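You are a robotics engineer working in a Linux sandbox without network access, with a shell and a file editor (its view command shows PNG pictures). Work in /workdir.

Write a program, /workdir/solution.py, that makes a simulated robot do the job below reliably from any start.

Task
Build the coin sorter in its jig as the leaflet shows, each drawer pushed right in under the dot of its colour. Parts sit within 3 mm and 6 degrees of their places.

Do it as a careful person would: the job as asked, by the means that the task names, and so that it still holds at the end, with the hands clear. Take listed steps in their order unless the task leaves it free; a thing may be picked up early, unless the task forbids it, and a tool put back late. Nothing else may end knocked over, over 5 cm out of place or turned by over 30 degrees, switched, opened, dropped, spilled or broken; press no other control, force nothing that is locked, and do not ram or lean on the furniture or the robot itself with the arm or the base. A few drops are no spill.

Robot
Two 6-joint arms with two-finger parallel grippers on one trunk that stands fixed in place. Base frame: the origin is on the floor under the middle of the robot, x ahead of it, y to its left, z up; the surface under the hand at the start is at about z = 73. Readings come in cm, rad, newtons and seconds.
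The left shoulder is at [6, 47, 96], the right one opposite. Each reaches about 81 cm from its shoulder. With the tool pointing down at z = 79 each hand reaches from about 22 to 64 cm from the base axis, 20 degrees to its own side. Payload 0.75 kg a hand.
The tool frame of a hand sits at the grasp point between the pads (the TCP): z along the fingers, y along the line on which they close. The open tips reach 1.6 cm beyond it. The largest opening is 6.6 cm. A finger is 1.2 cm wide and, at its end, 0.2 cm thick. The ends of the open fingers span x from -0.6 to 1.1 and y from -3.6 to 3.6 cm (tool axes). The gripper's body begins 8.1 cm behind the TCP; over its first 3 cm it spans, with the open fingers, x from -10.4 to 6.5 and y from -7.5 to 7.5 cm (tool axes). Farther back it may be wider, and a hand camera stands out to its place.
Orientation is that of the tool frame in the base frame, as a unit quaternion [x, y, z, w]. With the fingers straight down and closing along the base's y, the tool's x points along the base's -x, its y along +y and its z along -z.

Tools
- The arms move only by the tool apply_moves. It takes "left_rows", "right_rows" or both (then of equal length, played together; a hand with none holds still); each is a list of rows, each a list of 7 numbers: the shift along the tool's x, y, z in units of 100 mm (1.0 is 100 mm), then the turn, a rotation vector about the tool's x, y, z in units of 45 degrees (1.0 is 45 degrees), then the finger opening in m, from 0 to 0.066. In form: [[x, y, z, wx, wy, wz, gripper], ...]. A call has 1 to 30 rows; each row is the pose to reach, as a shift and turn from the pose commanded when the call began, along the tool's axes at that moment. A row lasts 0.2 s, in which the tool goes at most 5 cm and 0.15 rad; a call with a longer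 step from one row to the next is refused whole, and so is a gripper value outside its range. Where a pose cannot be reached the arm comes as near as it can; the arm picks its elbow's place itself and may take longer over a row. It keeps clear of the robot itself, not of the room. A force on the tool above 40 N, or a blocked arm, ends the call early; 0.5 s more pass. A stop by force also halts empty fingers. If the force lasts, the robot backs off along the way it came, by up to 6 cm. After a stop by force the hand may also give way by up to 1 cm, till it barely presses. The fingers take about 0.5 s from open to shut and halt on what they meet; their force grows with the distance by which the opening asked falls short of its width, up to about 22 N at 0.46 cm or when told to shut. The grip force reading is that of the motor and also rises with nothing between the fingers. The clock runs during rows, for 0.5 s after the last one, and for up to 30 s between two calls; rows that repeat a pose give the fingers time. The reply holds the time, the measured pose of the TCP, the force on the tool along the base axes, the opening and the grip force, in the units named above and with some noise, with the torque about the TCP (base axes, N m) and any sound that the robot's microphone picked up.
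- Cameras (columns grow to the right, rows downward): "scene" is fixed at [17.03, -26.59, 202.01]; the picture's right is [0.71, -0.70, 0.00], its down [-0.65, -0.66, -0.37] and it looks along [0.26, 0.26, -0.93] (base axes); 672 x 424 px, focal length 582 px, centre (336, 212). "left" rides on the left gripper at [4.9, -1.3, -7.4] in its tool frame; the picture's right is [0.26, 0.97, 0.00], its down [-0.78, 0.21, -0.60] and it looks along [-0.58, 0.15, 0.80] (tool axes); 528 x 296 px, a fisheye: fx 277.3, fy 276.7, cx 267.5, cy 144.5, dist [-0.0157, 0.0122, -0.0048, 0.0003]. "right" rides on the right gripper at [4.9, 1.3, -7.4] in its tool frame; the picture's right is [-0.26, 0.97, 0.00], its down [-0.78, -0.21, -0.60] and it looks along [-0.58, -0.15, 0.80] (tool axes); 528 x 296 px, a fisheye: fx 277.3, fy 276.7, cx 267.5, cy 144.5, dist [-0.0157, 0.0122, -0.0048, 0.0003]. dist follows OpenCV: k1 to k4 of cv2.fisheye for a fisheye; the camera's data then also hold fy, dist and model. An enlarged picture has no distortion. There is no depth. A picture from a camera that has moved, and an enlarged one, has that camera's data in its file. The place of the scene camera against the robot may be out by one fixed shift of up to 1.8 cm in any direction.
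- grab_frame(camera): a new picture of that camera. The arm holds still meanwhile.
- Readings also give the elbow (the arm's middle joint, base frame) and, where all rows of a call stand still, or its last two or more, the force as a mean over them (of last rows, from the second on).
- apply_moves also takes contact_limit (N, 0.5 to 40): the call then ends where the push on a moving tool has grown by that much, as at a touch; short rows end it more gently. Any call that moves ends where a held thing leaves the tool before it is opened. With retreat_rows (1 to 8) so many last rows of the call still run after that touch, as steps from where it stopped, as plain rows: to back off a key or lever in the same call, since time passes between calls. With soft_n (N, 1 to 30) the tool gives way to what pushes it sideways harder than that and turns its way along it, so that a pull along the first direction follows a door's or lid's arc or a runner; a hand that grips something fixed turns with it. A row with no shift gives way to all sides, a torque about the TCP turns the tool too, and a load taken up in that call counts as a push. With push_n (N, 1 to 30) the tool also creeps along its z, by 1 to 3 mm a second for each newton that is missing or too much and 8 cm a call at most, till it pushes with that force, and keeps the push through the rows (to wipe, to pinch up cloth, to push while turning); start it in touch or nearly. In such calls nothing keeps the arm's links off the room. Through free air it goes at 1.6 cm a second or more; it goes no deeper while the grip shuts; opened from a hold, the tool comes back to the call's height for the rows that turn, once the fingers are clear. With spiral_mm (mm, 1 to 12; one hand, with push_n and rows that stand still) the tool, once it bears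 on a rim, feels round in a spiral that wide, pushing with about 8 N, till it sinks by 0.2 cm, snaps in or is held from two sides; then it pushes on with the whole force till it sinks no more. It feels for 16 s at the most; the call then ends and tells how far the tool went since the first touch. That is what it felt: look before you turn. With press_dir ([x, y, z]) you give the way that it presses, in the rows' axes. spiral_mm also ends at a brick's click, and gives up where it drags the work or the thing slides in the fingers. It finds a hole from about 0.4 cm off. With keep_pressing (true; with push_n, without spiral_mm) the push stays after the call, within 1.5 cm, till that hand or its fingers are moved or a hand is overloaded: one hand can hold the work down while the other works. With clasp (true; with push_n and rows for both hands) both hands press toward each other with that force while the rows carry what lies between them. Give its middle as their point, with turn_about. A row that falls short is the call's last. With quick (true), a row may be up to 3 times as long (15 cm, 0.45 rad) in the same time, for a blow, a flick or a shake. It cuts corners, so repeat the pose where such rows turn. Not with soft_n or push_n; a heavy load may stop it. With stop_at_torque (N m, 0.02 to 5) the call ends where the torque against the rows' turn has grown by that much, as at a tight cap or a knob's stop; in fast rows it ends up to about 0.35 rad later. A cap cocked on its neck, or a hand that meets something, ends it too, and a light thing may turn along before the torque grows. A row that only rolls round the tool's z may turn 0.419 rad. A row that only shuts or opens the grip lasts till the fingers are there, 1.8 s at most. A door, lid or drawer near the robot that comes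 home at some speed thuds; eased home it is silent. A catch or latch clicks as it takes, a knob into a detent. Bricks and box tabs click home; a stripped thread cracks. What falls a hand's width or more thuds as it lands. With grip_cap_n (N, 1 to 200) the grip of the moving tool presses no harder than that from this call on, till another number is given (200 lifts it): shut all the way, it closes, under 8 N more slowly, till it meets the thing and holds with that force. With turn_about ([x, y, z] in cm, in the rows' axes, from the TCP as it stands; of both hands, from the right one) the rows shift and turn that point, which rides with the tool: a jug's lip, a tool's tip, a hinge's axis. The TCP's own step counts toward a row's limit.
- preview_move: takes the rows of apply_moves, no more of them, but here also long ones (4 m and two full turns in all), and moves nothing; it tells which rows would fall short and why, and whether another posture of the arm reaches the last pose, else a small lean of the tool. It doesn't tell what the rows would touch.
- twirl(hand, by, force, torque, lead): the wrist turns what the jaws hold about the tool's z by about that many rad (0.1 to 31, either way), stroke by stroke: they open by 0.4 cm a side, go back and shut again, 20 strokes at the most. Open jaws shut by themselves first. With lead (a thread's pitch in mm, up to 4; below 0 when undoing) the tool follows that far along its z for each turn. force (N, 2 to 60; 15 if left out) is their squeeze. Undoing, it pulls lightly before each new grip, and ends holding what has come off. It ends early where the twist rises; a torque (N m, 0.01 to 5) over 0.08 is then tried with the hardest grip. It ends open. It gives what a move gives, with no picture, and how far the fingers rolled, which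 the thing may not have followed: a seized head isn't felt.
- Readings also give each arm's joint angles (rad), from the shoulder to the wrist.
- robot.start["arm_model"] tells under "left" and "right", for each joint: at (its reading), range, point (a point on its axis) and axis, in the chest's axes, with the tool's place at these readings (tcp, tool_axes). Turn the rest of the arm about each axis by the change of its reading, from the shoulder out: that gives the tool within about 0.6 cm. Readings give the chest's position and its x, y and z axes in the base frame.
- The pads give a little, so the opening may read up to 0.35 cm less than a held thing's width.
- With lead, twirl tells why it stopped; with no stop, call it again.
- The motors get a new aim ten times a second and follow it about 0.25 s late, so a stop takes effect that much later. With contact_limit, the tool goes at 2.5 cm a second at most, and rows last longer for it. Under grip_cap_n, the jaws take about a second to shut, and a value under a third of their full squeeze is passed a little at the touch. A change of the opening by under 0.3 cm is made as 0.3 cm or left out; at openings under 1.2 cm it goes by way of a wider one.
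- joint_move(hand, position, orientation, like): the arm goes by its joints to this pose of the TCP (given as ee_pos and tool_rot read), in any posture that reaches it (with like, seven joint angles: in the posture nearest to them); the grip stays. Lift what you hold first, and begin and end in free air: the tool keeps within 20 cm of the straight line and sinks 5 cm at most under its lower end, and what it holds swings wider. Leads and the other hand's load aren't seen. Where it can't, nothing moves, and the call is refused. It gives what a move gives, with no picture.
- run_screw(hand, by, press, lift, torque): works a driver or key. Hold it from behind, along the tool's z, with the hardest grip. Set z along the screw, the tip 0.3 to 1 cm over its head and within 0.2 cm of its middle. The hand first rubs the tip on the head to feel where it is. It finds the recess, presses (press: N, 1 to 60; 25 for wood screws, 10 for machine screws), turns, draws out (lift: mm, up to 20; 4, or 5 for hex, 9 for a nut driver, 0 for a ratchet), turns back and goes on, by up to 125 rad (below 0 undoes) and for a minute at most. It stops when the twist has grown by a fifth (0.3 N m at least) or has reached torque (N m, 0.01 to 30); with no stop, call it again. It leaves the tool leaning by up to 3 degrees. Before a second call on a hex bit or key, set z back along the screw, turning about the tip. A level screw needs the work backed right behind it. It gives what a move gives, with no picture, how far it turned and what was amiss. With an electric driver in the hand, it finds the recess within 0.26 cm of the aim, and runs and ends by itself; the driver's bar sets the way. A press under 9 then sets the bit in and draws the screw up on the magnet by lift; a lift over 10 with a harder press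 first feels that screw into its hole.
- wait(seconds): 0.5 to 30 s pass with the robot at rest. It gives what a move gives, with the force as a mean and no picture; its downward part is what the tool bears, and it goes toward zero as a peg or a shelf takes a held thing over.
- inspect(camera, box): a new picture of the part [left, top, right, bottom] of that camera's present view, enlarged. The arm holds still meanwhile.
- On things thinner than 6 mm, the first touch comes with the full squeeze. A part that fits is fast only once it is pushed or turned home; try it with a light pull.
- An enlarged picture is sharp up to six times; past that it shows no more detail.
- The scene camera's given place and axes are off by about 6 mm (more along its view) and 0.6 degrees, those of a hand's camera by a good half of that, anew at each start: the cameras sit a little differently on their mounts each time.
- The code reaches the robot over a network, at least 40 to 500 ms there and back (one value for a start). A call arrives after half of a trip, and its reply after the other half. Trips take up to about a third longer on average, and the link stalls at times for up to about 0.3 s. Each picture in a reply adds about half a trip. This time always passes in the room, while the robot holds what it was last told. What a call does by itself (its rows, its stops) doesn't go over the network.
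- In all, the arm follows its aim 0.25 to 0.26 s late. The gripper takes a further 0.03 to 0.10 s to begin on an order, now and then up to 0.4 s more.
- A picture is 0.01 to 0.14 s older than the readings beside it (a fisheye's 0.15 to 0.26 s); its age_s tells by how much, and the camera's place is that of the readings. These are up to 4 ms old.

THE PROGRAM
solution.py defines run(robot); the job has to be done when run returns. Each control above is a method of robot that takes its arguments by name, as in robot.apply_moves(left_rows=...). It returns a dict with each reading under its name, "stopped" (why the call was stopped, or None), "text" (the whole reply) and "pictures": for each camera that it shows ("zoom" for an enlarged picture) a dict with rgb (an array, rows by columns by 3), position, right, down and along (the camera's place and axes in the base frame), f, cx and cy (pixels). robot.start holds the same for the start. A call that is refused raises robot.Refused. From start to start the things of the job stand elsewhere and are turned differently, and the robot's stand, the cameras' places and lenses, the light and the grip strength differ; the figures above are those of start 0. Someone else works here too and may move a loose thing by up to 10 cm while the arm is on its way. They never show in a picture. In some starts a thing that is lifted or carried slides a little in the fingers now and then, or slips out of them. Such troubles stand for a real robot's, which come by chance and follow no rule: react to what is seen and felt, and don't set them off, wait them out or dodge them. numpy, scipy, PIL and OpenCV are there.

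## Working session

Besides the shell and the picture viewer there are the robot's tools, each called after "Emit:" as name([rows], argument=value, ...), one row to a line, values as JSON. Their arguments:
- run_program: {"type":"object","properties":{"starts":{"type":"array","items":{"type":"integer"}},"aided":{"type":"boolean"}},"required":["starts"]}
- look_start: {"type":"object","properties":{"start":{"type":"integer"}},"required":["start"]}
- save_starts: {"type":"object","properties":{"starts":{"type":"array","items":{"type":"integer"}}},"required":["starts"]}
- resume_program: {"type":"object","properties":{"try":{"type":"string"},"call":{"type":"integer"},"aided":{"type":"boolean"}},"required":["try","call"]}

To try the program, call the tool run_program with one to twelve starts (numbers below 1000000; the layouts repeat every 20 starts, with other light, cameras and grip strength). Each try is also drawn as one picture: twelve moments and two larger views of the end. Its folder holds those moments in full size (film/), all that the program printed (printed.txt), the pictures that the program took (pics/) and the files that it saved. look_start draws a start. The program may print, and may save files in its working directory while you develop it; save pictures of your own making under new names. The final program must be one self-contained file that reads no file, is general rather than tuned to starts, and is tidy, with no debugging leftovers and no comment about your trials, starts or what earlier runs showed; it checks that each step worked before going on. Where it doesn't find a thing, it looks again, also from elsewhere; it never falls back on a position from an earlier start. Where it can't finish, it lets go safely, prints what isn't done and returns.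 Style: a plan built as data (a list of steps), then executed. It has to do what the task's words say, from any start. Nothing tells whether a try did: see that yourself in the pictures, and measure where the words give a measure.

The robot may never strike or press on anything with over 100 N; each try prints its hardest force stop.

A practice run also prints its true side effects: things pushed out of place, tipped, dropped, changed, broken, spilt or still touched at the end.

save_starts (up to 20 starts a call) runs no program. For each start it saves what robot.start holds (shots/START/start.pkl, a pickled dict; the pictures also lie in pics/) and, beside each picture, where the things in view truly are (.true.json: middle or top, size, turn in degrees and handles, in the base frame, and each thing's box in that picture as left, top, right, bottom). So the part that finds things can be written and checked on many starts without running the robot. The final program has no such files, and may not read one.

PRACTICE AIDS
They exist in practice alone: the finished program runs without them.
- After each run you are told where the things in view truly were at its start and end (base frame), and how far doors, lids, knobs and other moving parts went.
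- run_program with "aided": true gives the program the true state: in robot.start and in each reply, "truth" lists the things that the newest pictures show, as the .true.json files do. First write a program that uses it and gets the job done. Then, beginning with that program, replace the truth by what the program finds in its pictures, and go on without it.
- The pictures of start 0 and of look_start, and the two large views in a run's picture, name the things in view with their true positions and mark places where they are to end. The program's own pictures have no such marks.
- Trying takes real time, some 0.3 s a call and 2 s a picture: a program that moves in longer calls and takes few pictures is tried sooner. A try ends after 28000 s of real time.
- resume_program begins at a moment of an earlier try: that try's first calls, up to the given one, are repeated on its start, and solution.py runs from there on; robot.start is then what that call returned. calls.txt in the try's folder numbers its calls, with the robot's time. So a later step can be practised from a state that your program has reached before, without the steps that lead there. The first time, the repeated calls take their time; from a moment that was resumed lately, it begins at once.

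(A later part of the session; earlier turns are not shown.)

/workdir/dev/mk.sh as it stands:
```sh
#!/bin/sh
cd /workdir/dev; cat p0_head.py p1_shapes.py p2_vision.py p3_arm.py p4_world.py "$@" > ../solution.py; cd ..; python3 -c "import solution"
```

```bash
cd /workdir/dev; cat p4_world.py
```

```text
# ---------------------------------------------------------------- what the robot knows

FINGERS = {side: Shape(*finger_solids(side)) for side in (1, -1)}
PALM = Shape(plate(rect(-10.4, 6.5, -7.5, 7.5), 2, -11.1, -8.1, BLACK), plate(rect(-4, 4, -4, 4), 2, -24, -11.1, BLACK))
WALL, RACK, CHUTE = Shape(*wall_solids()), Shape(*rack_solids()), Shape(*chute_solids())
DOWN = pose(turn=(0, math.pi, 0))
HALF_TURN = pose(turn=Z * math.pi)
TIPS = Z * 1.5


def hand(position, pitch=0.0, yaw=0.0):
    """A tool pose that leans from straight down toward +x by pitch, and is then turned by yaw (degrees)."""
    return pose(position, Z * yaw * DEG) @ pose(turn=-Y * pitch * DEG) @ DOWN


def raised(T, by):
    return pose(Z * by) @ T


def backed(tool, by, part=None):
    """The tool drawn back along its fingers; given a part's pose, along the faces that they close on."""
    way = tool[:3, 2]
    if part is not None:
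        normal = part[:3, abs(tool[:3, 1] @ part[:3, :3]).argmax()]
        way = unit(way - normal * (normal @ way))
    return pose(-by * way) @ tool


def find_mat(view, centre, span, step):
    """Where the view shows the mat with the plinth on it: how well they fit there, and their pose."""
    green = flat(lattice(np.linspace(-15, 15, 11), np.linspace(-31, 31, 21)), 2, 0)
    green = green[(abs(carry(inv(JIG_ON_MAT), green)[:, :2]) > (6, 11)).any(1)]
    blue = carry(JIG_ON_MAT, flat(lattice(np.linspace(-5.2, 4, 6), np.linspace(-10.2, 10.2, 11)), 2, DECK))
    return best_places(lambda places: view.cover(view.like(MAT), green, places)
                       + view.cover(view.like(BLUE), blue, places), centre, span, step)[0]


class Grasp:
    """A tool pose on a part, the opening and the distance to come from, the part's width and the squeeze it bears."""

    def __init__(self, tool, opening, away, size, force=200):
        self.tool, self.opening, self.away, self.size, self.force = tool, opening, away, size, force

    def at(self, T, back=0.0):
        return backed(T @ self.tool, back, T)

    def hover(self, T):
        return raised(self.at(T, self.away + 1), 1)


# For each kind of part: the grasps to build with, and spare ones that only serve to move it to a better place.
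WALL_GRASPS = [Grasp(turn @ hand((-2.4, 0, 5.6), 57), 2.4, 5, 0.5) for turn in (np.eye(4), HALF_TURN)], []
CHUTE_GRASPS = [Grasp(hand((0, 5, 5.8), 60, -90) @ pose(TIPS, X * skew * DEG) @ pose(-TIPS), WIDEST, 9, 4.0, 25)
                for skew in (0, 5, -5, 7, -7, 9, -9, 12, -12, 15, -15)], []
DRAWER_GRASPS = ([Grasp(hand((-2.6, 0, 2.3), pitch), WIDEST, 5, 5.1, 11) for pitch in (45, 50, 40, 35, 25)],
                 [Grasp(hand((0, side * 2.4, 3.0), pitch), 1.8, 5, 0.3, 11)
                  for pitch in (35, 20, 0, -20, -35) for side in (1, -1)]
                 + [Grasp(hand((side * 3.85, 0, 3.3), pitch, yaw), 1.8, 5, 0.3, 11)
                    for pitch in (20, 0) for side in (-1, 1) for yaw in (90, -90)])


class Part(Body):
    """A loose piece of the kit. Its pose is None while its place is not known; its seat is set once it is built in."""

    def __init__(self, name, shape, colours, rests, grasps):
        super().__init__(name, shape, None)
        self.colours, self.rests, (self.grasps, self.spare_grasps) = colours, rests, grasps
        self.seat, self.racked = None, False


class World:
    """The things on the mat as last seen, and the looks that keep them up to date."""

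    def __init__(self, robot):
        self.robot = robot
        self.arms = [Arm(robot, side) for side in ("left", "right")]
        self.mat = Body("mat", Shape(*mat_solids()), np.eye(4))
        self.plinth = Body("plinth", Shape(*plinth_solids()), JIG_ON_MAT)
        self.fixtures = [self.mat, self.plinth, Body("jig", Shape(*jig_solids()), JIG_ON_MAT)]
        self.chute = Part("chute", CHUTE, (CARD, RAMP), [np.eye(4)], CHUTE_GRASPS)
        self.walls = [Part("wall", WALL, (CARD, FLUTE), [np.eye(4)], WALL_GRASPS) for _ in SLOTS]
        self.drawers = {colour: Part(name + " drawer", Shape(*drawer_solids(colour)), (colour,), [np.eye(4)],
                                     DRAWER_GRASPS)
                        for colour, name in ((RED, "red"), (YELLOW, "yellow"), (WHITE, "white"))}
        self.parts = [self.chute, *self.drawers.values(), *self.walls]

    def holder(self, part):
        return next((arm for arm in self.arms if arm.held is part), None)

    def fingers(self, arm, tool):
        return [Body("finger", shape, tool @ pose(Y * side * arm.width / 2)) for side, shape in FINGERS.items()]

    def bodies(self):
        """All whose place is known, with what the hands carry brought up to date."""
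        for arm in self.arms:
            if arm.held:
                arm.held.T = arm.tool @ arm.hold
        return self.fixtures + [part for part in self.parts if part.T is not None]

    def ride(self, view, looker):
        """The bodies in a view, with the looker's fingers and load placed by the view's camera."""
        bodies, view.hands = self.bodies(), []
        for arm in self.arms:
            tool = view.T @ inv(view.on_hand) if arm is looker else arm.tool
            view.hands += self.fingers(arm, tool)
            if arm.held:
                arm.held.T = tool @ arm.hold
        return bodies

    def picture(self, arm, target, radius):
        """An undistorted view of the ball round the target."""
        way = carry(inv(arm.tool @ arm.lens), target)
        lens = self.robot.start["pictures"][arm.side]
        height, width = lens["rgb"].shape[:2]
        u, v = (lens["cx"], lens["cy"]) + lens["f"] * math.atan2(math.hypot(*way[:2]), way[2]) * unit(way[:2])
        half = min(lens["f"] * math.atan2(radius, norm(way)), width / 2 - 2)
        u, v = np.clip(u, half, width - 1 - half), np.clip(v, 8, height - 9)
        box = [u - half, v - min(v, height - 1 - v, half), u + half, v + min(v, height - 1 - v, half)]
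        picture = self.robot.inspect(camera=arm.side, box=[int(k) for k in box])["pictures"]["zoom"]
        on_hand = arm.mount @ inv(arm.read) @ camera_pose(picture)
        view = View(picture, arm.tool @ on_hand, arm.gains)
        view.on_hand = on_hand
        view.balance(self.ride(view, arm))
        return view

    def register(self, arm, view, doubt, unsure=()):
        """Fits the view's camera to the things at rest, and learns from it where the hand truly is."""
        landmarks = [body for body in self.bodies() if body not in unsure and not self.holder(body)]
        reaches = [reach for reach in (30, 14, 7, 4) if reach < max(40 * doubt, 10)]
        view.fit = fit_camera(view, lambda: self.ride(view, arm), landmarks, doubt, 3 * doubt, reaches)
        return view

    def look(self, arm, target, radius, unsure=()):
        view = self.picture(arm, target, radius)
        prior = view.T
        for doubt in (0.4, 1.0):
            view.T = prior
            if self.register(arm, view, doubt, unsure).fit.share > 0.55 and view.fit.count > 80:
                arm.learn(view.T @ inv(view.on_hand))
                break
            print("POOR LOOK", view.fit, view.fit.grid)  #D
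        else:
            view.T = prior
        view.balance(self.ride(view, arm))
        arm.gains = view.gains
        return view

    def locate(self, picture):
        """Places the robot against the mat by a picture of the scene camera."""
        level = pose(-Z * (TABLE + BOARD))
        view = View(picture, level @ camera_pose(picture), np.ones(3))
        view.balance()
        fit, T = find_mat(view, (55, 0, 0), (30, 45, 80 * DEG), (3, 3, 10 * DEG))
        for arm in self.arms:
            arm.base = inv(T) @ level
        return fit

    def overview(self, arm):
        """A wide view of the mat that doesn't count on the hand being just where it is thought to be; None if it fails."""
        view = self.picture(arm, (-2, arm.tool[1, 3], 0), 34)
        if not arm.looks:
            view.balance()
            T = find_mat(view, (0, 0, 0), (9, 9, 12 * DEG), (1.5, 1.5, 4 * DEG))[1]
            view.T, arm.base = inv(T) @ view.T, inv(T) @ arm.base
            view.balance(self.ride(view, arm))
        self.register(arm, view, 1.5, [part for part in self.parts if part.seat is None])
        print("overview", arm.side, view.fit, view.fit.grid, view.gains, view.f)  #D
        if view.fit.share < 0.5 or view.fit.grid.share < 0.7:
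            return None
        arm.learn(view.T @ inv(view.on_hand))
        view.balance(self.ride(view, arm))
        arm.gains = view.gains
        return view

    def backdrops(self, part, views):
        """What each view should show without the part."""
        return [view.render([body for body in self.bodies() if body is not part]) for view in views]

    def measure(self, part, views, shift, turn, reaches=(14, 7, 4), backdrops=None):
        """Fits a part to the views, from where it is thought to be."""
        fit = fit_body(views, backdrops or self.backdrops(part, views), [part], stiffness_of(shift, turn), reaches)
        if self.holder(part):
            self.holder(part).hold = inv(self.holder(part).tool) @ part.T
        return fit

    def weigh(self, part, views, backdrops, reaches):
        """Fits a resting part; tells how much of the views it then explains, 0 if they don't show it there."""
        fit = self.measure(part, views, (0.5, 0.5, 0.03), (0.3, 0.3, 6), reaches, backdrops)
        gained = []
        for view, backdrop in zip(views, backdrops):
            _, material, number = view.render([part], backdrop)
            gained.append((view.agreement(material) - view.agreement(backdrop[1]))[number == 0])
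        gained = np.concatenate(gained)
        print("   ", part.name, fit, int(gained.sum()), round(gained.sum() / max(1, len(gained)), 2), P(part.T))  #D
        return gained.sum() * fit.share if fit.share > 0.4 and gained.sum() > 0.2 * len(gained) else 0

    def guesses(self, part, views, backdrops):
        """The likeliest poses of a part, by its colours where nothing known explains them."""
        gains = [1.5 * np.max([view.like(colour) for colour in part.colours], 0) - view.agreement(backdrop[1]) - 0.5
                 for view, backdrop in zip(views, backdrops)]
        gains = [(gain + cv2.dilate(gain, np.ones((5, 5), np.uint8))) / 2 for gain in gains]
        cloud = np.random.default_rng(0).permutation(part.shape.cloud)[:150]

        def total(points, places):
            return sum(view.cover(gain, points, places, backdrop[0])
                       for view, gain, backdrop in zip(views, gains, backdrops))

        def score(points, places):
            scores = total(points[:8], places)
            worth = scores > 0.2
            if worth.any():
                scores[worth] = total(points, places[worth])
            return scores

        found = [(fit, T @ rest) for rest in part.rests for fit, T in best_places(
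            lambda places: score(carry(rest, cloud), places), (-3, 0, 0), (19, 36, math.pi), (0.8, 0.8, 15 * DEG), 5)]
        found.sort(key=lambda guess: -guess[0])
        return [T for fit, T in found[:4] if fit > max(0.2, 0.7 * found[0][0])]

    def find(self, part, views):
        """Searches the views for a part. Its pose stays None if they don't show it."""
        backdrops = self.backdrops(part, views)
        best, most = None, 0
        guesses = self.guesses(part, views, backdrops)
        for part.T in guesses + [T @ HALF_TURN for T in guesses[:1]]:
            weight = self.weigh(part, views, backdrops, (7, 4))
            if weight > most:
                best, most = part.T, weight
        part.T = best

    def calibrate(self, arm):
        """Learns from the wide open fingers in its picture how the camera sits on the hand."""
        arm.grip(WIDEST)
        view = self.picture(arm, carry(arm.tool, (0, 0, 0)), 7)
        fingers, view.hands = self.fingers(arm, arm.tool), []
        before = fingers[0].T
        fit = fit_body([view], [view.render(self.bodies())], fingers, stiffness_of(0.4, 0.03), (30, 20, 10, 5))
        if fit.share > 0.5 and norm(gap(fingers[0].T, before)[:3]) < 1.5:
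            true = fingers[0].T @ inv(before) @ arm.tool
            arm.mount, arm.calibrated = inv(true) @ arm.tool @ arm.mount, True
            arm.learn(true)
        print("calibrate", arm.side, fit, arm.mount[:3, 3]); show(self, view, "fingers", fingers)  #D

    def cloud(self, arm, width, laden=True):
        """Points on a hand and its load, in the tool's frame."""
        points = [PALM.cloud[::4]] + [shape.cloud[::2] + Y * side * width / 2 for side, shape in FINGERS.items()]
        return np.vstack(points + ([carry(arm.hold, arm.held.shape.cloud[::2])] if arm.held and laden else []))

    def room(self, arm, tools, width=None, ignore=()):
        """For each tool pose, the distance from the hand and its load to other things (6 at most)."""
        own = self.cloud(arm, arm.width if width is None else width, arm.held not in ignore)
        points = np.array([carry(tool, own) for tool in tools])
        things = [carry(body.T, body.shape.cloud) for body in self.bodies()[1:]
                  if not self.holder(body) and body not in ignore]
        things += [carry(other.tool, self.cloud(other, other.width)) for other in self.arms
                   if other is not arm and other not in ignore]
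        apart = cKDTree(np.vstack(things)).query(points, distance_upper_bound=6)[0]
        behind = 18 + 0.4 * points[..., 2] - points[..., 0]  # the leaflet leans back from the board's far edge
        return np.min([apart, points[..., 2], behind], (0, 2)).clip(max=6)
```

```bash
cd /workdir/dev; sed -n 1,330p p5_steps.py
```

```text
# ---------------------------------------------------------------- handling

class Hands:
    """Getting about, taking, handing over and letting go."""

    def __init__(self, robot):
        self.world = World(robot)

    def other(self, arm):
        return next(other for other in self.world.arms if other is not arm)

    def side(self, arm):
        """1 for the arm on the side of the chute's high end, -1 for the other."""
        return np.sign(arm.shoulder[1] - self.other(arm).shoulder[1])

    def travel(self, arm, goal, opening=None):
        """Goes to the goal by a short way that keeps well clear of things, and sets the opening there."""
        arm.residue, routes = np.zeros(6), [[goal]]
        for lift in (0, 3, 6, 10, 14, 18):
            level = max(arm.tool[2, 3], goal[2, 3]) + lift
            routes.append([raised(T, level - T[2, 3]) for T in (arm.tool, goal) if level > T[2, 3] + 0.5] + [goal])
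        needed = min(0.5, self.world.room(arm, [arm.tool])[0] - 0.2)
        best, least = None, math.inf
        for way in filter(None, map(arm.route, routes)):
            tools = np.array([arm.tool] + [arm.tool_at(joints) for joints in way])
            room = self.world.room(arm, tools[1:])
            cost = norm(np.diff(tools[:, :3, 3], axis=0), axis=1) @ (0.01 + (room.clip(0) + 0.1) ** -3)
            if room.min() >= needed and cost < least:
                best, least = way, cost
        if best is None:
            raise Trouble(f"the {arm.side} arm has no clear way")
        arm.follow(best)
        if norm(gap(goal, arm.tool)[:3]) > 3:
            raise Trouble(f"the {arm.side} arm fell short")
        if opening not in (None, arm.opening):
            arm.grip(opening)

    def park(self, arm):
        home = arm.base @ pose(arm.chain.shoulder + (26, 0, 4)) @ hand((0, 0, 0), 15)
        if norm(gap(home, arm.tool)[:3]) > 6:
            self.travel(arm, home)

    def watch(self, arm, target):
        """Brings the free hand to where it sees the target from its own side; parks it if there is no such place."""
        options = [hand(target + carry(pose(turn=Z * yaw * DEG), (-away, 0, up)), 40, yaw)
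                   for away, up in ((16, 11), (20, 13), (25, 15)) for yaw in -self.side(arm) * np.array([50, 35, 65])]
        for tool in options:
            if arm.spare(tool) > 1 and self.world.room(arm, [tool], WIDEST)[0] > 3:
                self.travel(arm, tool, WIDEST)
                return True
        self.park(arm)
        return False

    def reach(self, arm, T, grasp):
        """How much reach the arm has to spare for this grasp of a part at T."""
        return min(arm.spare(grasp.at(T)), arm.spare(grasp.hover(T)))

    def choose(self, part, T, grasps, seats=(), room=0.3):
        """The arm and grasp for a part at T: the first that leaves enough to spare, if it can be also at a seat."""
        def worth(arm, grasp):
            here = self.reach(arm, T, grasp)
            if here < 0.5:
                return -1
            tools = [grasp.at(T), grasp.at(T, grasp.away / 2), grasp.hover(T)]
            clear = self.world.room(arm, tools, grasp.opening, [part, self.other(arm)]).min()
            there = max([0] + [self.reach(arm, seat, grasp) for seat in seats])
            return -1 if clear < room else min(here, 1.5) + min(clear, 0.6) * 2 + min(there, 2)

        options = [(arm, grasp) for grasp in grasps for arm in self.world.arms]
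        worths = [round(worth(*option), 1) for option in options]
        return options[int(np.argmax(worths))] if max(worths, default=-1) > 0 else None

    def take(self, part, seats):
        """Gets a part into a hand, ready to build with; moves it to a better place first if need be."""
        if part.T is None:
            raise Trouble(f"the {part.name} is not to be seen")
        if not self.choose(part, part.T, part.grasps):
            self.put_down(self.pick_up(part, part.spare_grasps))
        return self.pick_up(part, part.grasps, seats)

    def pick_up(self, part, grasps, seats=()):
        """Takes a close look at the part, grips it and lifts it."""
        world, choice = self.world, self.choose(part, part.T, grasps, seats)
        if not choice:
            raise Trouble(f"the {part.name} lies where no hand can take it")
        arm, grasp = choice
        self.park(self.other(arm))
        self.travel(arm, grasp.hover(part.T), grasp.opening)
        view = world.look(arm, grasp.at(part.T)[:3, 3] * (1, 1, 0.3), 16, unsure=[part])
        seen = world.weigh(part, [view], world.backdrops(part, [view]), (14, 7, 4))
        print("take", part.name, arm.side, grasps.index(grasp), view.fit, view.fit.grid, G(arm.residue)); show(world, view, "take")  #D
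        if not seen:
            part.T = None
            raise Trouble(f"the {part.name} is no longer where it was")
        self.close_on(arm, part, grasp)
        arm.move(raised(arm.tool, 3), pace=1)
        return arm

    def close_on(self, arm, part, grasp):
        goal = grasp.at(part.T)
        arm.settle(grasp.at(part.T, grasp.away), within=0.15)
        arm.move(goal, pace=1.2)
        arm.settle(goal, within=0.15)
        arm.grip(0, grasp.force)
        print("grip", arm.width, P(inv(goal) @ arm.tool))  #D
        if abs(arm.width - grasp.size) > 0.3:
            arm.grip(grasp.opening)
            arm.move(grasp.at(part.T, grasp.away), pace=1.5)
            raise Trouble(f"the fingers missed the {part.name}")
        arm.held, arm.hold, arm.held_width = part, inv(arm.tool) @ part.T, arm.width

    def see_held(self, arm, point, radius, helped=False):
        """Measures how the part sits in the hand, with the other hand's camera too if that is to help."""
        world, part = self.world, arm.held
        target = carry(arm.tool @ arm.hold, point)
        views = [world.look(arm, target, radius)]
        if helped:
            views.append(world.look(self.other(arm), target, 14))
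        before, backdrops = arm.hold, world.backdrops(part, views)
        fit = world.measure(part, views, 0.2, 2, backdrops=backdrops)
        print("held", [(v.fit, v.fit.grid) for v in views], G(arm.residue), fit, "slid", P(inv(before) @ arm.hold), "at", P(part.T))  #D
        if fit.share < 0.45:
            options = [(fit.count, arm.hold)]
            for pivot in np.arange(-40, 41, 8) * DEG:
                part.T = arm.tool @ pose(turn=Y * pivot) @ before
                wider = world.measure(part, views, 0.6, 6, (40, 20, 10, 5), backdrops)
                print("  wider", round(pivot / DEG), wider, "slid", P(inv(before) @ arm.hold))  #D
                options.append((wider.count / 1.5, arm.hold))
            arm.hold = max(options, key=lambda option: option[0])[1]
        for view in views: show(world, view, "held")  #D
        return arm.tool @ arm.hold

    def let_go(self, arm, opening, back=5):
        arm.move(arm.tool, push=np.zeros(3))
        part, arm.held = arm.held, None
        part.T = arm.tool @ arm.hold
        arm.grip(opening)
        arm.move(backed(arm.tool, back, part.T), pace=1.5)

    def put_down(self, arm):
        """Stands the held part on the nearest free place of the mat where it is easy to take."""
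        world, part = self.world, arm.held
        here = self.see_held(arm, (0, 0, 1), 20)[:2, 3]
        for place in sorted(lattice(np.arange(-12, 11, 2), np.arange(-26, 27, 2)), key=lambda place: norm(place - here)):
            T = pose((*place, 0))
            tool = raised(T, 2.5) @ inv(arm.hold)
            if world.room(arm, [tool])[0] > 2 and arm.spare(tool) > 2 and self.choose(part, T, part.grasps[:1], room=0.7):
                self.travel(arm, tool)
                arm.move(raised(tool, -2.5), push=-2 * Z, rows=6)
                self.let_go(arm, min(arm.width + 2.6, WIDEST), 9)
                part.T = T
                return
        raise Trouble(f"there is no free place for the {part.name}")

    def back_off(self, arm):
        """Draws the hand away from what it is near, the way that leaves the most room."""
        tool = arm.tool
        ways = [[pose(way * by) @ tool for by in (2, 4, 6)] for way in (Z, -tool[:3, 2], -X)]
        if self.world.room(arm, [tool])[0] < 3:
            arm.move(max(ways, key=lambda way: self.world.room(arm, way).sum() * (arm.spare(way[-1]) > 0))[-1], pace=1)

    def hand_over(self, giver):
        """Passes a wall to the other hand, in the air before the plinth."""
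        world, wall, taker = self.world, giver.held, self.other(giver)
        toward, middle = taker.shoulder - giver.shoulder, (taker.shoulder + giver.shoulder) / 2
        meet = pose((-11, middle[1] / 2, 7), Z * math.atan2(toward[1], toward[0]))
        self.travel(giver, meet @ inv(giver.hold))
        self.see_held(giver, (0, 0, 2), 14)
        grasp = Grasp(wall.grasps[1].tool, 3.5, 4, 0.5)
        self.travel(taker, grasp.at(wall.T, 8), grasp.opening)
        world.look(taker, carry(wall.T, (0, 0, -2)), 25)
        taker.settle(grasp.at(wall.T, grasp.away), within=0.15)
        view = world.look(taker, carry(wall.T, (0, 0, 2)), 10)
        before = wall.T  #D
        fit = world.measure(wall, [view], 0.2, 1)
        print("taker", view.fit, view.fit.grid, G(taker.residue), fit, P(inv(before) @ wall.T)); show(world, view, "taker")  #D
        self.close_on(taker, wall, grasp)
        self.let_go(giver, 3.5, 8)
        self.face(taker)
        return taker

    def face(self, arm):
        """A wall is the same both ways round: counts it as held from its front."""
        if inv(arm.hold)[0, 2] < 0:
            arm.hold = arm.hold @ HALF_TURN


# ---------------------------------------------------------------- the steps

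# A drawer's way into its bay: its rear (ahead, across, height, yaw) and the push (forward, sideways).
DRAWER_STAGES = [
    ((-4.3, 0.3, 0.5, 8), (0.5, 0)),      # one corner between the walls
    ((-4.25, -0.1, 0.5, 8), (0.5, -2.5)),  # that corner against its wall
    ((-3.45, -0.1, 0.45, 6), (1, -2)),     # the other corner in
    ((-2.9, 0, 0.3, 2), (1, 0)),           # straight
    ((-2.4, 0, 0.1, 0), (1, 0)),           # down on the deck
    ((-1.4, 0, 0.05, 0), (1.5, 0)),        # under the chute
    ((0, 0, 0.05, 0), (1.5, 0)),           # half way in
]


class Builder(Hands):
    def set_up(self):
        """Finds the mat, and learns each hand's place against it."""
        world = self.world
        world.locate(world.robot.grab_frame(camera="scene")["pictures"]["scene"])
        self.survey()

    def survey(self):
        """Looks over the mat with both hands, and finds the parts whose places are not known or no longer hold."""
        world, views = self.world, []
        for arm in world.arms:
            if arm.held:
                continue
            self.park(self.other(arm))
            for out in (8, 22):
                stations = (hand((-6.5, self.side(arm) * (out + more), 25), 25) for more in range(0, 30, 2))
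                station = next((tool for tool in stations if arm.spare(tool) > 1.5), None)
                if station is not None:
                    self.travel(arm, station, 2.0)
                    views += filter(None, [world.overview(arm)])
            if not arm.looks:
                raise Trouble(f"the {arm.side} hand's camera does not find the mat")
            if not arm.calibrated:
                world.calibrate(arm)
        if not views:
            raise Trouble("the mat is not to be seen")
        loose = [part for part in world.parts if part.seat is None and not world.holder(part)]
        for part in loose:
            if part.T is not None and not world.weigh(part, views, world.backdrops(part, views), (7, 4)):
                part.T = None
        for part in loose:
            if part.T is None:
                world.find(part, views)
                if part in world.walls and part.T is not None and not part.racked:
                    part.racked = True
                    world.fixtures.append(Body("rack", RACK, part.T))
        print("SURVEY", [(p.name, None if p.T is None else P(p.T)) for p in loose])  #D
        for view in views: show(world, view, "overview")  #D

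    def fit_wall(self, place):
        """Stands a wall in the slot at this place along the plinth."""
        world = self.world
        seat = world.plinth.T @ pose((0, place, DECK - TAB))
        arm = next((arm for arm in world.arms if arm.held), None)
        if not arm:
            loose = [wall for wall in world.walls if wall.seat is None and wall.T is not None]
            if not loose:
                raise Trouble("no wall is to be seen")
            arm = self.take(min(loose, key=lambda wall: norm(wall.T[:2, 3])), [seat, seat @ HALF_TURN])
            self.face(arm)
        wall, helped, target = arm.held, False, carry(seat, (0, 0, 5))
        if min(arm.spare(raised(seat, up) @ inv(arm.hold)) for up in (0, 4)) < 2:
            arm = self.hand_over(arm)
            helped = self.watch(self.other(arm), target)
        self.travel(arm, raised(seat, 3.5) @ inv(arm.hold))
        self.see_held(arm, (-1, 0, 1), 9)
        for attempt in range(4):
            self.slot_in(arm, seat, helped)
            off = inv(seat) @ self.see_held(arm, (-1, 0, 2), 7, helped)
            print("RESULT wall", arm.side, attempt, P(off))  #D
            if off[2, 3] < 0.55 and abs(off[1, 3]) < 0.15:
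                break
            arm.move(raised(arm.tool, 1.5), pace=0.7)
            helped = helped or self.watch(self.other(arm), target)
        else:
            raise Trouble("the wall does not go into its slot")
        self.let_go(arm, 2.8)
        self.confirm(wall, seat, [world.look(arm, carry(seat, (0, 0, 3)), 10, unsure=[wall])])

    def slot_in(self, arm, seat, helped):
        """Leans the held wall, draws its low edge into the slot, and stands it up."""
        side, start, lean = self.side(arm), -0.35, 16

        def at(across, height, lean):
            return seat @ pose((0, side * across, height), -X * side * lean * DEG) @ inv(arm.hold)

        def now():
            return (inv(seat) @ arm.tool @ arm.hold)[1:3, 3] * (side, 1)

        def push(across, down):
            return seat[:3, :3] @ (0, side * across, -down)

        def tell(tag): print("     ", tag, P(inv(seat) @ arm.tool @ arm.hold), arm.force)  #D
        arm.move(at(start, 2.2, lean), pace=1)
        self.see_held(arm, (-1, 0, 1), 8, helped)
        arm.settle(at(start, 1.6, lean), arm.hold[:3, 3])
        tell("hover")  #D
        arm.move(at(start, TAB, lean), push=push(0, 5), rows=3)
        tell("touch")  #D
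        for force in (5, 8):
            arm.move(at(0.15, TAB - 0.15, lean), push=push(force, 4), rows=6)
            tell("swept")  #D
            if now()[0] > 0.13:
                break
        arm.move(at(*now(), lean / 2), push=push(1.5, 6), rows=4)
        tell("upright")  #D
        for _ in range(4):
            across, height = now()
            arm.move(at(across / 2, max(height - 0.3, 0), 0), push=push(0, 6), rows=3)
            tell("down")  #D
            if now()[1] > height - 0.1 or now()[1] < 0.1:
                break

    def confirm(self, part, seat, views):
        """Counts the part as built in if the views show it in its seat."""
        part.T = seat
        fit = self.world.measure(part, views, 0.2, 2)
        off = gap(part.T, seat)
        print("CONFIRM", part.name, [v.fit for v in views], fit, G(off))  #D
        for view in views: show(self.world, view, "placed")  #D
        if fit.share < 0.4 or abs(off[:3]).max() > 0.45 or norm(off[3:]) > 4 * DEG:
            raise Trouble(f"the {part.name} does not sit in its place")
        part.T = part.seat = seat

    def fit_chute(self):
        """Lowers the chute into the walls' notches."""
        world, chute = self.world, self.world.chute
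        seat = world.plinth.T @ pose(Z * (DECK - TAB + NOTCH_FLOOR - NOTCH_DEPTH))
        arm = world.holder(chute) or self.take(chute, [seat])
        helper = self.other(arm)
        arm.move(raised(arm.tool, 5), pace=1.5)
        self.see_held(arm, (0, 10, 1), 25)
        self.travel(arm, raised(seat, 8) @ inv(arm.hold))
        self.travel(helper, hand((-11, self.side(helper) * 4, 11), 60), WIDEST)
        self.see_held(arm, (0, 3, -2), 25, helped=True)
        arm.move(raised(seat, 4.2) @ inv(arm.hold), pace=1.2)
        for attempt in range(4):
```

```bash
cd /workdir/dev; sed -n 331,800p p5_steps.py; cat dbg.py
```

```text
            self.see_held(arm, (0, 3, -2), 25, helped=True)
            arm.settle(raised(seat, 3.1) @ inv(arm.hold), arm.hold[:3, 3])
            for height in (2.3, 1.6, 0.8, 0, 0):
                arm.move(raised(seat, height) @ inv(arm.hold), push=(0, 0, -2), rows=3)
                print("      down", P(inv(seat) @ arm.tool @ arm.hold), arm.force)  #D
                if (inv(seat) @ arm.tool @ arm.hold)[2, 3] > height + 0.7:
                    break
            off = inv(seat) @ self.see_held(arm, (0, 3, -2), 25, helped=True)
            print("RESULT chute", attempt, P(off))  #D
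            if carry(off, [(0, end, 0) for end in SLOTS])[:, 2].max() < 0.5:
                break
            arm.move(raised(arm.tool, 4 - off[2, 3]), pace=0.7)
        else:
            raise Trouble("the chute does not go into the notches")
        self.let_go(arm, WIDEST, 9)
        self.confirm(chute, seat, [world.look(each, carry(seat, (0, 3, -2)), 20, [chute]) for each in (arm, helper)])

    def fit_drawer(self, colour):
        """Starts a drawer into the bay under its dot, and pushes it home."""
        world, drawer = self.world, self.world.drawers[colour]
        bay = world.plinth.T @ pose((0, DOTS[colour][0], DECK))
        if drawer.T is None or world.holder(drawer) or norm(gap(bay @ pose(-X * 2), drawer.T)[:3] / (4, 1, 1)) > 1:
            arm = world.holder(drawer) or self.take(drawer, [bay @ pose(-X * 4)])
            self.start_drawer(arm, bay)
        self.push_home(drawer, bay)

    def start_drawer(self, arm, bay):
        """Works the held drawer's rear into the bay, stage by stage; where one is blocked, backs out and looks again."""
        side, helped = -self.side(arm), False

        def at(ahead, across, height, yaw):
            rear = bay @ pose((ahead, side * across, height), Z * side * yaw * DEG)
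            return rear @ pose(turn=Y * 3 * DEG) @ pose(-X * 4) @ inv(arm.hold)

        def ahead():
            return carry(inv(bay) @ arm.tool @ arm.hold, X * 4)[0]

        def tell(tag): print("     ", tag, P(inv(bay) @ arm.tool @ arm.hold @ pose(X * 4)), arm.force)  #D
        self.travel(arm, at(-7.5, 0, 1.2, 8))
        for attempt in range(4):
            self.see_held(arm, (0, 0, 2), 20, helped)
            arm.settle(at(-5.3, 0.3, 0.6, 8), carry(arm.hold, X * 4))
            tell("hover")  #D
            for place, (forward, sideways) in DRAWER_STAGES:
                arm.move(at(*place), push=bay[:3, :3] @ (forward, side * sideways, 0), rows=4)
                tell(f"stage {place[0]}")  #D
                if ahead() < place[0] - 0.35:
                    break
            else:
                self.see_held(arm, (0, 0, 2), 20)
            print("RESULT drawer", attempt, ahead())  #D
            if ahead() > -0.6:
                return self.let_go(arm, WIDEST, 6)
            arm.move(pose(bay[:3, 0] * (-7 - ahead())) @ arm.tool, pace=1, push=np.zeros(3))
            helped = helped or self.watch(self.other(arm), carry(bay, (-9, 0, 2)))
        raise Trouble(f"the {arm.held.name} does not go into its bay")

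    def push_home(self, drawer, bay):
        """Pushes a drawer in till it meets the rail, with a finger on each side of the knob."""
        world, seat = self.world, bay @ pose(X * (RAIL - 4))

        def tips(ahead, height):
            return bay @ hand((ahead, 0, height), 48) @ pose(-TIPS)

        def front():
            view = world.look(arm, carry(drawer.T, (-4, 0, 2)), 12, unsure=[drawer])
            fit = world.measure(drawer, [view], (0.4, 0.1, 0.01), (0.1, 0.1, 1))
            print("front", view.fit, fit, P(inv(bay) @ drawer.T)); show(world, view, "front")  #D
            if fit.share < 0.35:
                raise Trouble(f"the {drawer.name} is not to be seen in its bay")
            return carry(inv(bay) @ drawer.T, -X * 4)[0]

        arm = min(world.arms, key=lambda arm: (-min(arm.spare(tips(RAIL - 8, 1)), 1.5), norm(arm.tool[:2, 3])))
        self.park(self.other(arm))
        drawer.T = bay @ pose(X * (inv(bay) @ drawer.T)[0, 3])
        self.travel(arm, tips((inv(bay) @ drawer.T)[0, 3] - 8, 4.5), 2.8)
        ahead, home, beyond = front(), RAIL - 8, 0.1
        for allowed in (0.13, 0.18, 0.25):
            self.travel(arm, tips(ahead - 3, 2.5))
            arm.settle(tips(ahead - 1.8, 1.6), TIPS)
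            arm.move(tips(home - 0.8, 1.4), pace=0.6, push=np.zeros(3))
            for _ in range(2):
                arm.move(tips(home + beyond, 0.9), push=bay[:3, :3] @ (2, 0, -1), rows=4)
                print("      push", carry(inv(bay) @ arm.tool, TIPS), arm.force)  #D
            arm.move(tips(home - 2.5, 1.6), pace=0.6)
            self.travel(arm, bay @ hand((-8, 0, 6), 18))
            drawer.T = seat
            ahead = front()
            if ahead > home - allowed:
                drawer.T = drawer.seat = seat
                return
            beyond += min(home - ahead, 0.35)
        raise Trouble(f"the {drawer.name} does not go home")

    def finish(self):
        for arm in self.world.arms:
            self.park(arm)

    def recover(self):
        """Gets the hands clear after a trouble, and looks at everything anew."""
        for arm in self.world.arms:
            if not arm.held:
                arm.grip(max(arm.opening, 2.0))
            self.back_off(arm)
        if not any(arm.held for arm in self.world.arms):
            self.survey()

    def give_up(self):
        """Sets down what the hands hold, and gets them clear."""
        for arm in self.world.arms:
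            for action in (self.back_off, *[self.put_down] * bool(arm.held), self.park):
                try:
                    action(arm)
                except (Trouble, self.world.robot.Refused) as trouble:
                    print(f"clear the hands: {trouble}")


PLAN = [
    ("find the kit", Builder.set_up, ()),
    *[(f"stand wall {count} in its slot", Builder.fit_wall, (place,)) for count, place in enumerate(sorted(SLOTS), 1)],
    ("set the chute into the notches", Builder.fit_chute, ()),
    ("push in the red drawer", Builder.fit_drawer, (RED,)),
    ("push in the yellow drawer", Builder.fit_drawer, (YELLOW,)),
    ("push in the white drawer", Builder.fit_drawer, (WHITE,)),
    ("clear the hands", Builder.finish, ()),
]


def run(robot):
    builder = Builder(robot)
    for done, (name, action, arguments) in enumerate(PLAN):
        print("STEP", name)  #D
        for attempt in range(4):
            try:
                if attempt:
                    builder.recover()
                action(builder, *arguments)
                break
            except (Trouble, robot.Refused) as trouble:
                print(f"{name}: {trouble}")
        else:
            builder.give_up()
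            print("Not done: " + "; ".join(step[0] for step in PLAN[done:]))
            return
    print("The coin sorter is built.")


# ======== DEV ========
import pickle, time, traceback, builtins, os
np.set_printoptions(suppress=True, linewidth=200, precision=2, legacy='1.25')
LOG, OUT, SPY = [], [], []
def print(*a):
    line = ' '.join(str(x) for x in a)
    OUT.append(f"{SPY[0].n if SPY else 0:3d} {line}")
    if os.environ.get('REPLAY'): builtins.print(OUT[-1])
    elif line.startswith(('Not done', 'The coin', '!!', 'Traceback')) or any(line.startswith(s[0]+':') for s in PLAN): builtins.print(OUT[-1][:900 if line.startswith('Trace') else 170])
def P(T): return f"{T[:3,3]} {turn_of(T)/DEG}"
def G(g): return f"{g[:3]} {g[3:]/DEG}"
def overlay(view, bodies, reach=3):
    im = np.clip(view.rgb*np.float32(view.gains)*1.25, 0, 255).astype(np.uint8); maps = view.render(bodies)
    ms = [view.edges(bodies, k, maps).search(reach) for k, b in enumerate(bodies)]
    for m in ms:
        ok = ((m.fit*(abs(m.offset) < 1.5)).max(1, initial=0) > .15)
        for (u, v), o in zip(m.uv, ok): cv2.circle(im, (int((u-.5)*8), int((v-.5)*8)), 7, (0, 255, 0) if o else (255, 0, 255), -1, cv2.LINE_AA, 3)
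    return im
COUNT = [0]
def show(w, view, tag, extra=()):
    COUNT[0] += 1
    im = overlay(view, w.bodies()+list(extra))
    cv2.putText(im, f"{COUNT[0]} {tag}", (4, 16), 0, .55, (255, 255, 0), 1)
    cv2.imwrite(f"v{COUNT[0]:03d}.jpg", im[..., ::-1], [cv2.IMWRITE_JPEG_QUALITY, 90])
    OUT[-1] += f" [v{COUNT[0]}]"
class Spy:
    def __init__(s, robot): s.r = robot; s.start = robot.start; s.Refused = robot.Refused; s.n = 0; SPY.append(s)
    def __getattr__(s, name):
        def call(**kw):
            o = getattr(s.r, name)(**kw); s.n += 1
            LOG.append((name, kw, dict(o, pictures=o.get('pictures') if name in ('inspect', 'grab_frame') else {})))
            if o.get('stopped') or any(k in o['text'] for k in ('reach', 'sound', 'click', 'thud', 'short')):
                print('!!', name, o.get('stopped'), '|', ' / '.join(l for l in o['text'].split('\n') if not l.startswith(('left_', 'right_', 'chest', 'time')))[:400])
            for side in ('left', 'right'):
                rows = kw.get(side + '_rows')
                if rows and rows[-1][6] == 0 and o[side + '_gripper_force'] < 4: print('!! DIP', side, o[side + '_gripper_force'], o[side + '_width'])
            return o
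        return call
_run = run
def run(robot):
    spy = Spy(robot)
    try: (experiment if 'experiment' in globals() else _run)(spy)
    except Exception: print(traceback.format_exc()[:11]+traceback.format_exc()[-800:])
    if not os.environ.get('REPLAY'):
        open('debug.txt', 'w').write('\n'.join(OUT)+'\n')
        pickle.dump((robot.start, LOG), open('log.pkl', 'wb'))
```

```bash
cd /workdir/dev; ./mk.sh p5_steps.py dbg.py; mkdir -p bak022; cp p*.py bak022/
```

```text
(no output)
```

Emit:
run_program(starts=[22,24,25,26,27,28,29,75])

```text
start 22: the program ran to its end; ended at 593 s after 270 calls; force stops 0; side effects: none; picture: runs/022_start22/film.png
truly, at the start (base frame, cm): sorter wall middle [52.0, 16.0, 78.9], turned -90.0 degrees; sorter wall middle [52.0, 20.2, 78.9], turned -90.0 degrees; sorter wall middle [52.0, 24.4, 78.9], turned -90.0 degrees; sorter wall middle [52.0, 28.6, 78.9], turned -90.0 degrees; coin chute middle [65.0, 18.5, 79.8], turned -90.0 degrees; white coin drawer middle [45.9, -26.5, 76.8], turned -90.0 degrees; yellow coin drawer middle [58.9, -22.0, 76.8], turned -90.0 degrees; red coin drawer middle [45.9, -17.5, 76.8], turned -90.0 degrees; sorter plinth middle [53.0, 0.0, 76.5], turned -90.0 degrees; sorter board middle [54.0, 0.0, 74.7], turned -90.0 degrees
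truly, at the end (base frame, cm): sorter wall middle [53.1, -8.7, 79.6], turned 90.0 degrees; sorter wall middle [53.1, -2.9, 79.6], turned -90.0 degrees; sorter wall middle [53.1, 2.9, 79.6], turned -90.0 degrees; sorter wall middle [53.1, 8.7, 79.6], turned -90.0 degrees; coin chute middle [53.1, 0.0, 85.8], turned -90.0 degrees; white coin drawer middle [52.7, 5.7, 78.6], turned -90.0 degrees; yellow coin drawer middle [52.7, -0.1, 78.6], turned -90.0 degrees; red coin drawer middle [52.7, -5.8, 78.6], turned -90.0 degrees
270 The coin sorter is built.

start 24: the program ran to its end; ended at 761 s after 305 calls; force stops 0; side effects: none; picture: runs/022_start24/film.png
truly, at the start (base frame, cm): sorter wall middle [52.0, 16.0, 78.9], turned -90.0 degrees; sorter wall middle [52.0, 20.2, 78.9], turned -90.0 degrees; sorter wall middle [52.0, 24.4, 78.9], turned -90.0 degrees; sorter wall middle [52.0, 28.6, 78.9], turned -90.0 degrees; coin chute middle [65.0, 18.5, 79.8], turned -90.0 degrees; white coin drawer middle [45.9, -26.5, 76.8], turned -90.0 degrees; yellow coin drawer middle [58.9, -22.0, 76.8], turned -90.0 degrees; red coin drawer middle [45.9, -17.5, 76.8], turned -90.0 degrees; sorter plinth middle [53.0, 0.0, 76.5], turned -90.0 degrees; sorter board middle [54.0, 0.0, 74.7], turned -90.0 degrees
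truly, at the end (base frame, cm): sorter wall middle [53.1, -8.6, 79.6], turned 90.0 degrees; sorter wall middle [53.1, -2.8, 79.6], turned -90.0 degrees; sorter wall middle [53.1, 2.9, 79.6], turned -90.0 degrees; sorter wall middle [53.1, 8.8, 79.6], turned -90.0 degrees; coin chute middle [53.1, 0.1, 85.8], turned -90.0 degrees; white coin drawer middle [52.7, 5.8, 78.6], turned -90.0 degrees; yellow coin drawer middle [52.7, 0.0, 78.6], turned -90.0 degrees; red coin drawer middle [52.7, -5.7, 78.6], turned -90.0 degrees
305 The coin sorter is built.

start 25: the program ran to its end; ended at 185 s after 55 calls; force stops 0; side effects: none; picture: runs/022_start25/film.png
truly, at the start (base frame, cm): sorter wall middle [52.0, 11.0, 78.9], turned -90.0 degrees; sorter wall middle [52.0, 15.2, 78.9], turned -90.0 degrees; sorter wall middle [52.0, 19.4, 78.9], turned -90.0 degrees; sorter wall middle [52.0, 23.6, 78.9], turned -90.0 degrees; coin chute middle [65.0, 13.5, 79.8], turned -90.0 degrees; white coin drawer middle [45.8, -31.5, 76.8], turned -90.0 degrees; yellow coin drawer middle [58.8, -27.0, 76.8], turned -90.0 degrees; red coin drawer middle [45.8, -22.5, 76.8], turned -90.0 degrees; sorter plinth middle [53.0, -5.0, 76.5], turned -90.0 degrees; sorter board middle [54.0, -5.0, 74.7], turned -90.0 degrees
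truly, at the end (base frame, cm): sorter wall middle [42.1, -3.1, 78.9], turned 90.0 degrees; sorter wall middle [52.0, 15.2, 78.9], turned -90.0 degrees; sorter wall middle [52.0, 19.4, 78.9], turned -90.0 degrees; sorter wall middle [52.0, 23.6, 78.9], turned -90.0 degrees; coin chute middle [65.0, 13.5, 79.8], turned -90.0 degrees; white coin drawer middle [45.9, -31.5, 76.8], turned -90.0 degrees; yellow coin drawer middle [58.9, -27.0, 76.8], turned -90.0 degrees; red coin drawer middle [45.9, -22.5, 76.8], turned -90.0 degrees
 43 stand wall 1 in its slot: the right arm has no clear way
 44 stand wall 1 in its slot: the right arm has no clear way
 45 stand wall 1 in its slot: the right arm has no clear way
 46 stand wall 1 in its slot: the right arm has no clear way
 55 Not done: stand wall 1 in its slot; stand wall 2 in its slot; stand wall 3 in its slot; stand wall 4 in its slot; set the chute into the notches; push in the red draw

start 26: the program ran to its end; ended at 738 s after 337 calls; force stops 0; side effects: sorter white is still touched; picture: runs/022_start26/film.png
truly, at the start (base frame, cm): sorter wall middle [52.0, 16.0, 78.9], turned -90.0 degrees; sorter wall middle [52.0, 20.2, 78.9], turned -90.0 degrees; sorter wall middle [52.0, 24.4, 78.9], turned -90.0 degrees; sorter wall middle [52.0, 28.6, 78.9], turned -90.0 degrees; coin chute middle [65.0, 18.5, 79.8], turned -90.0 degrees; white coin drawer middle [45.8, -26.5, 76.8], turned -90.0 degrees; yellow coin drawer middle [58.8, -22.0, 76.8], turned -90.0 degrees; red coin drawer middle [45.8, -17.5, 76.8], turned -90.0 degrees; sorter plinth middle [53.0, 0.0, 76.5], turned -90.0 degrees; sorter board middle [54.0, 0.0, 74.7], turned -90.0 degrees
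truly, at the end (base frame, cm): sorter wall middle [53.0, -8.8, 79.6], turned 90.0 degrees; sorter wall middle [53.0, -3.0, 79.6], turned -89.0 degrees; sorter wall middle [52.9, 2.8, 79.6], turned -90.0 degrees; sorter wall middle [52.9, 8.6, 79.6], turned -90.0 degrees; coin chute middle [53.0, 0.0, 85.8], turned -90.0 degrees; white coin drawer middle [33.5, -47.3, 99.7], turned -90.0 degrees; yellow coin drawer middle [52.6, -0.1, 78.6], turned -89.0 degrees; red coin drawer middle [52.6, -5.9, 78.6], turned -90.0 degrees
309 push in the white drawer: the right arm can't reach that far
320 push in the white drawer: the right arm can't reach that far
329 push in the white drawer: the right arm can't reach that far
333 push in the white drawer: the right arm can't reach that far
336 clear the hands: there is no free place for the white drawer
337 Not done: push in the white drawer; clear the hands

start 27: the program ran to its end; ended at 175 s after 54 calls; force stops 0; side effects: none; picture: runs/022_start27/film.png
truly, at the start (base frame, cm): sorter wall middle [52.0, 11.0, 78.9], turned -90.0 degrees; sorter wall middle [52.0, 15.2, 78.9], turned -90.0 degrees; sorter wall middle [52.0, 19.4, 78.9], turned -90.0 degrees; sorter wall middle [52.0, 23.6, 78.9], turned -90.0 degrees; coin chute middle [65.0, 13.5, 79.8], turned -90.0 degrees; white coin drawer middle [45.9, -31.5, 76.8], turned -90.0 degrees; yellow coin drawer middle [58.9, -27.0, 76.8], turned -90.0 degrees; red coin drawer middle [45.9, -22.5, 76.8], turned -90.0 degrees; sorter plinth middle [53.0, -5.0, 76.5], turned -90.0 degrees; sorter board middle [54.0, -5.0, 74.7], turned -90.0 degrees
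truly, at the end (base frame, cm): sorter wall middle [41.9, -3.1, 78.9], turned 90.0 degrees; sorter wall middle [52.0, 15.2, 78.9], turned -90.0 degrees; sorter wall middle [52.0, 19.4, 78.9], turned -90.0 degrees; sorter wall middle [52.0, 23.6, 78.9], turned -90.0 degrees; coin chute middle [65.0, 13.5, 79.8], turned -90.0 degrees; white coin drawer middle [45.9, -31.5, 76.8], turned -90.0 degrees; yellow coin drawer middle [58.9, -27.0, 76.8], turned -90.0 degrees; red coin drawer middle [45.9, -22.5, 76.8], turned -90.0 degrees
 42 stand wall 1 in its slot: the right arm has no clear way
 43 stand wall 1 in its slot: the right arm has no clear way
 44 stand wall 1 in its slot: the right arm has no clear way
 45 stand wall 1 in its slot: the right arm has no clear way
 54 Not done: stand wall 1 in its slot; stand wall 2 in its slot; stand wall 3 in its slot; stand wall 4 in its slot; set the chute into the notches; push in the red draw

start 28: the program ran to its end; ended at 617 s after 308 calls; force stops 0; side effects: sorter white is still touched; picture: runs/022_start28/film.png
truly, at the start (base frame, cm): sorter wall middle [52.0, 16.0, 78.9], turned -90.0 degrees; sorter wall middle [52.0, 20.2, 78.9], turned -90.0 degrees; sorter wall middle [52.0, 24.4, 78.9], turned -90.0 degrees; sorter wall middle [52.0, 28.6, 78.9], turned -90.0 degrees; coin chute middle [65.0, 18.5, 79.8], turned -90.0 degrees; white coin drawer middle [45.9, -26.5, 76.8], turned -90.0 degrees; yellow coin drawer middle [58.9, -22.0, 76.8], turned -90.0 degrees; red coin drawer middle [45.9, -17.5, 76.8], turned -90.0 degrees; sorter plinth middle [53.0, 0.0, 76.5], turned -90.0 degrees; sorter board middle [54.0, 0.0, 74.7], turned -90.0 degrees
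truly, at the end (base frame, cm): sorter wall middle [53.1, -8.7, 79.6], turned 90.0 degrees; sorter wall middle [53.1, -2.9, 79.6], turned -89.0 degrees; sorter wall middle [53.0, 2.9, 79.6], turned -89.0 degrees; sorter wall middle [53.0, 8.7, 79.6], turned -90.0 degrees; coin chute middle [53.0, 0.0, 85.8], turned -89.0 degrees; white coin drawer middle [38.6, 4.9, 79.0], turned -83.0 degrees; yellow coin drawer middle [52.7, -0.1, 78.6], turned -89.0 degrees; red coin drawer middle [52.7, -5.9, 78.6], turned -90.0 degrees; sorter plinth middle [53.0, 0.0, 76.5], turned -90.0 degrees; sorter board middle [54.0, 0.0, 74.7], turned -90.0 degrees; sorter leaflet middle [81.6, 8.0, 86.3], turned -91.0 degrees
277 push in the white drawer: the right arm can't reach that far
287 push in the white drawer: the right arm can't reach that far
296 push in the white drawer: the right arm can't reach that far
305 push in the white drawer: the right arm can't reach that far
308 clear the hands: there is no free place for the white drawer
308 clear the hands: the right arm has no clear way
308 Not done: push in the white drawer; clear the hands

start 29: the program ran to its end; ended at 606 s after 242 calls; force stops 0; side effects: none; picture: runs/022_start29/film.png
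truly, at the start (base frame, cm): sorter wall middle [52.0, 16.0, 78.9], turned -90.0 degrees; sorter wall middle [52.0, 20.2, 78.9], turned -90.0 degrees; sorter wall middle [52.0, 24.4, 78.9], turned -90.0 degrees; sorter wall middle [52.0, 28.6, 78.9], turned -90.0 degrees; coin chute middle [65.0, 18.5, 79.8], turned -90.0 degrees; white coin drawer middle [45.8, -26.5, 76.8], turned -90.0 degrees; yellow coin drawer middle [58.8, -22.0, 76.8], turned -90.0 degrees; red coin drawer middle [45.8, -17.5, 76.8], turned -90.0 degrees; sorter plinth middle [53.0, 0.0, 76.5], turned -90.0 degrees; sorter board middle [54.0, 0.0, 74.7], turned -90.0 degrees
truly, at the end (base frame, cm): sorter wall middle [53.0, -8.7, 79.6], turned 90.0 degrees; sorter wall middle [53.0, -2.9, 79.6], turned -90.0 degrees; sorter wall middle [53.0, 2.9, 79.6], turned -90.0 degrees; sorter wall middle [53.0, 8.7, 79.6], turned -90.0 degrees; coin chute middle [53.0, 0.0, 85.8], turned -90.0 degrees; white coin drawer middle [45.8, -26.5, 76.8], turned -90.0 degrees; yellow coin drawer middle [58.8, -22.0, 76.8], turned -90.0 degrees; red coin drawer middle [44.8, -5.9, 77.8], turned -91.0 degrees
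203 push in the red drawer: the red drawer is not to be seen in its bay
217 push in the red drawer: the red drawer is not to be seen
229 push in the red drawer: the red drawer is not to be seen
241 push in the red drawer: the red drawer is not to be seen
242 Not done: push in the red drawer; push in the yellow drawer; push in the white drawer; clear the hands

start 75: the program ran to its end; ended at 375 s after 142 calls; force stops 0; side effects: none; picture: runs/022_start75/film.png
truly, at the start (base frame, cm): sorter wall middle [52.0, 6.0, 78.9], turned -90.0 degrees; sorter wall middle [52.0, 10.2, 78.9], turned -90.0 degrees; sorter wall middle [52.0, 14.4, 78.9], turned -90.0 degrees; sorter wall middle [52.0, 18.6, 78.9], turned -90.0 degrees; coin chute middle [65.0, 8.5, 79.8], turned -90.0 degrees; white coin drawer middle [45.9, -36.5, 76.8], turned -90.0 degrees; yellow coin drawer middle [58.9, -32.0, 76.8], turned -90.0 degrees; red coin drawer middle [45.9, -27.5, 76.8], turned -90.0 degrees; sorter plinth middle [53.0, -10.0, 76.5], turned -90.0 degrees; sorter board middle [54.0, -10.0, 74.7], turned -90.0 degrees
truly, at the end (base frame, cm): sorter wall middle [53.1, -18.7, 79.6], turned 90.0 degrees; sorter wall middle [53.0, -12.9, 79.6], turned 90.0 degrees; sorter wall middle [42.1, -10.2, 78.9], turned 90.0 degrees; sorter wall middle [52.0, 18.6, 78.9], turned -90.0 degrees; coin chute middle [65.0, 8.5, 79.8], turned -90.0 degrees; white coin drawer middle [45.9, -36.5, 76.8], turned -90.0 degrees; yellow coin drawer middle [58.9, -32.0, 76.8], turned -90.0 degrees; red coin drawer middle [45.9, -27.5, 76.8], turned -90.0 degrees
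129 stand wall 3 in its slot: the right arm has no clear way
131 stand wall 3 in its slot: the right arm has no clear way
132 stand wall 3 in its slot: the right arm has no clear way
133 stand wall 3 in its slot: the right arm has no clear way
142 Not done: stand wall 3 in its slot; stand wall 4 in its slot; set the chute into the notches; push in the red drawer; push in the yellow drawer; push in the white dra
```

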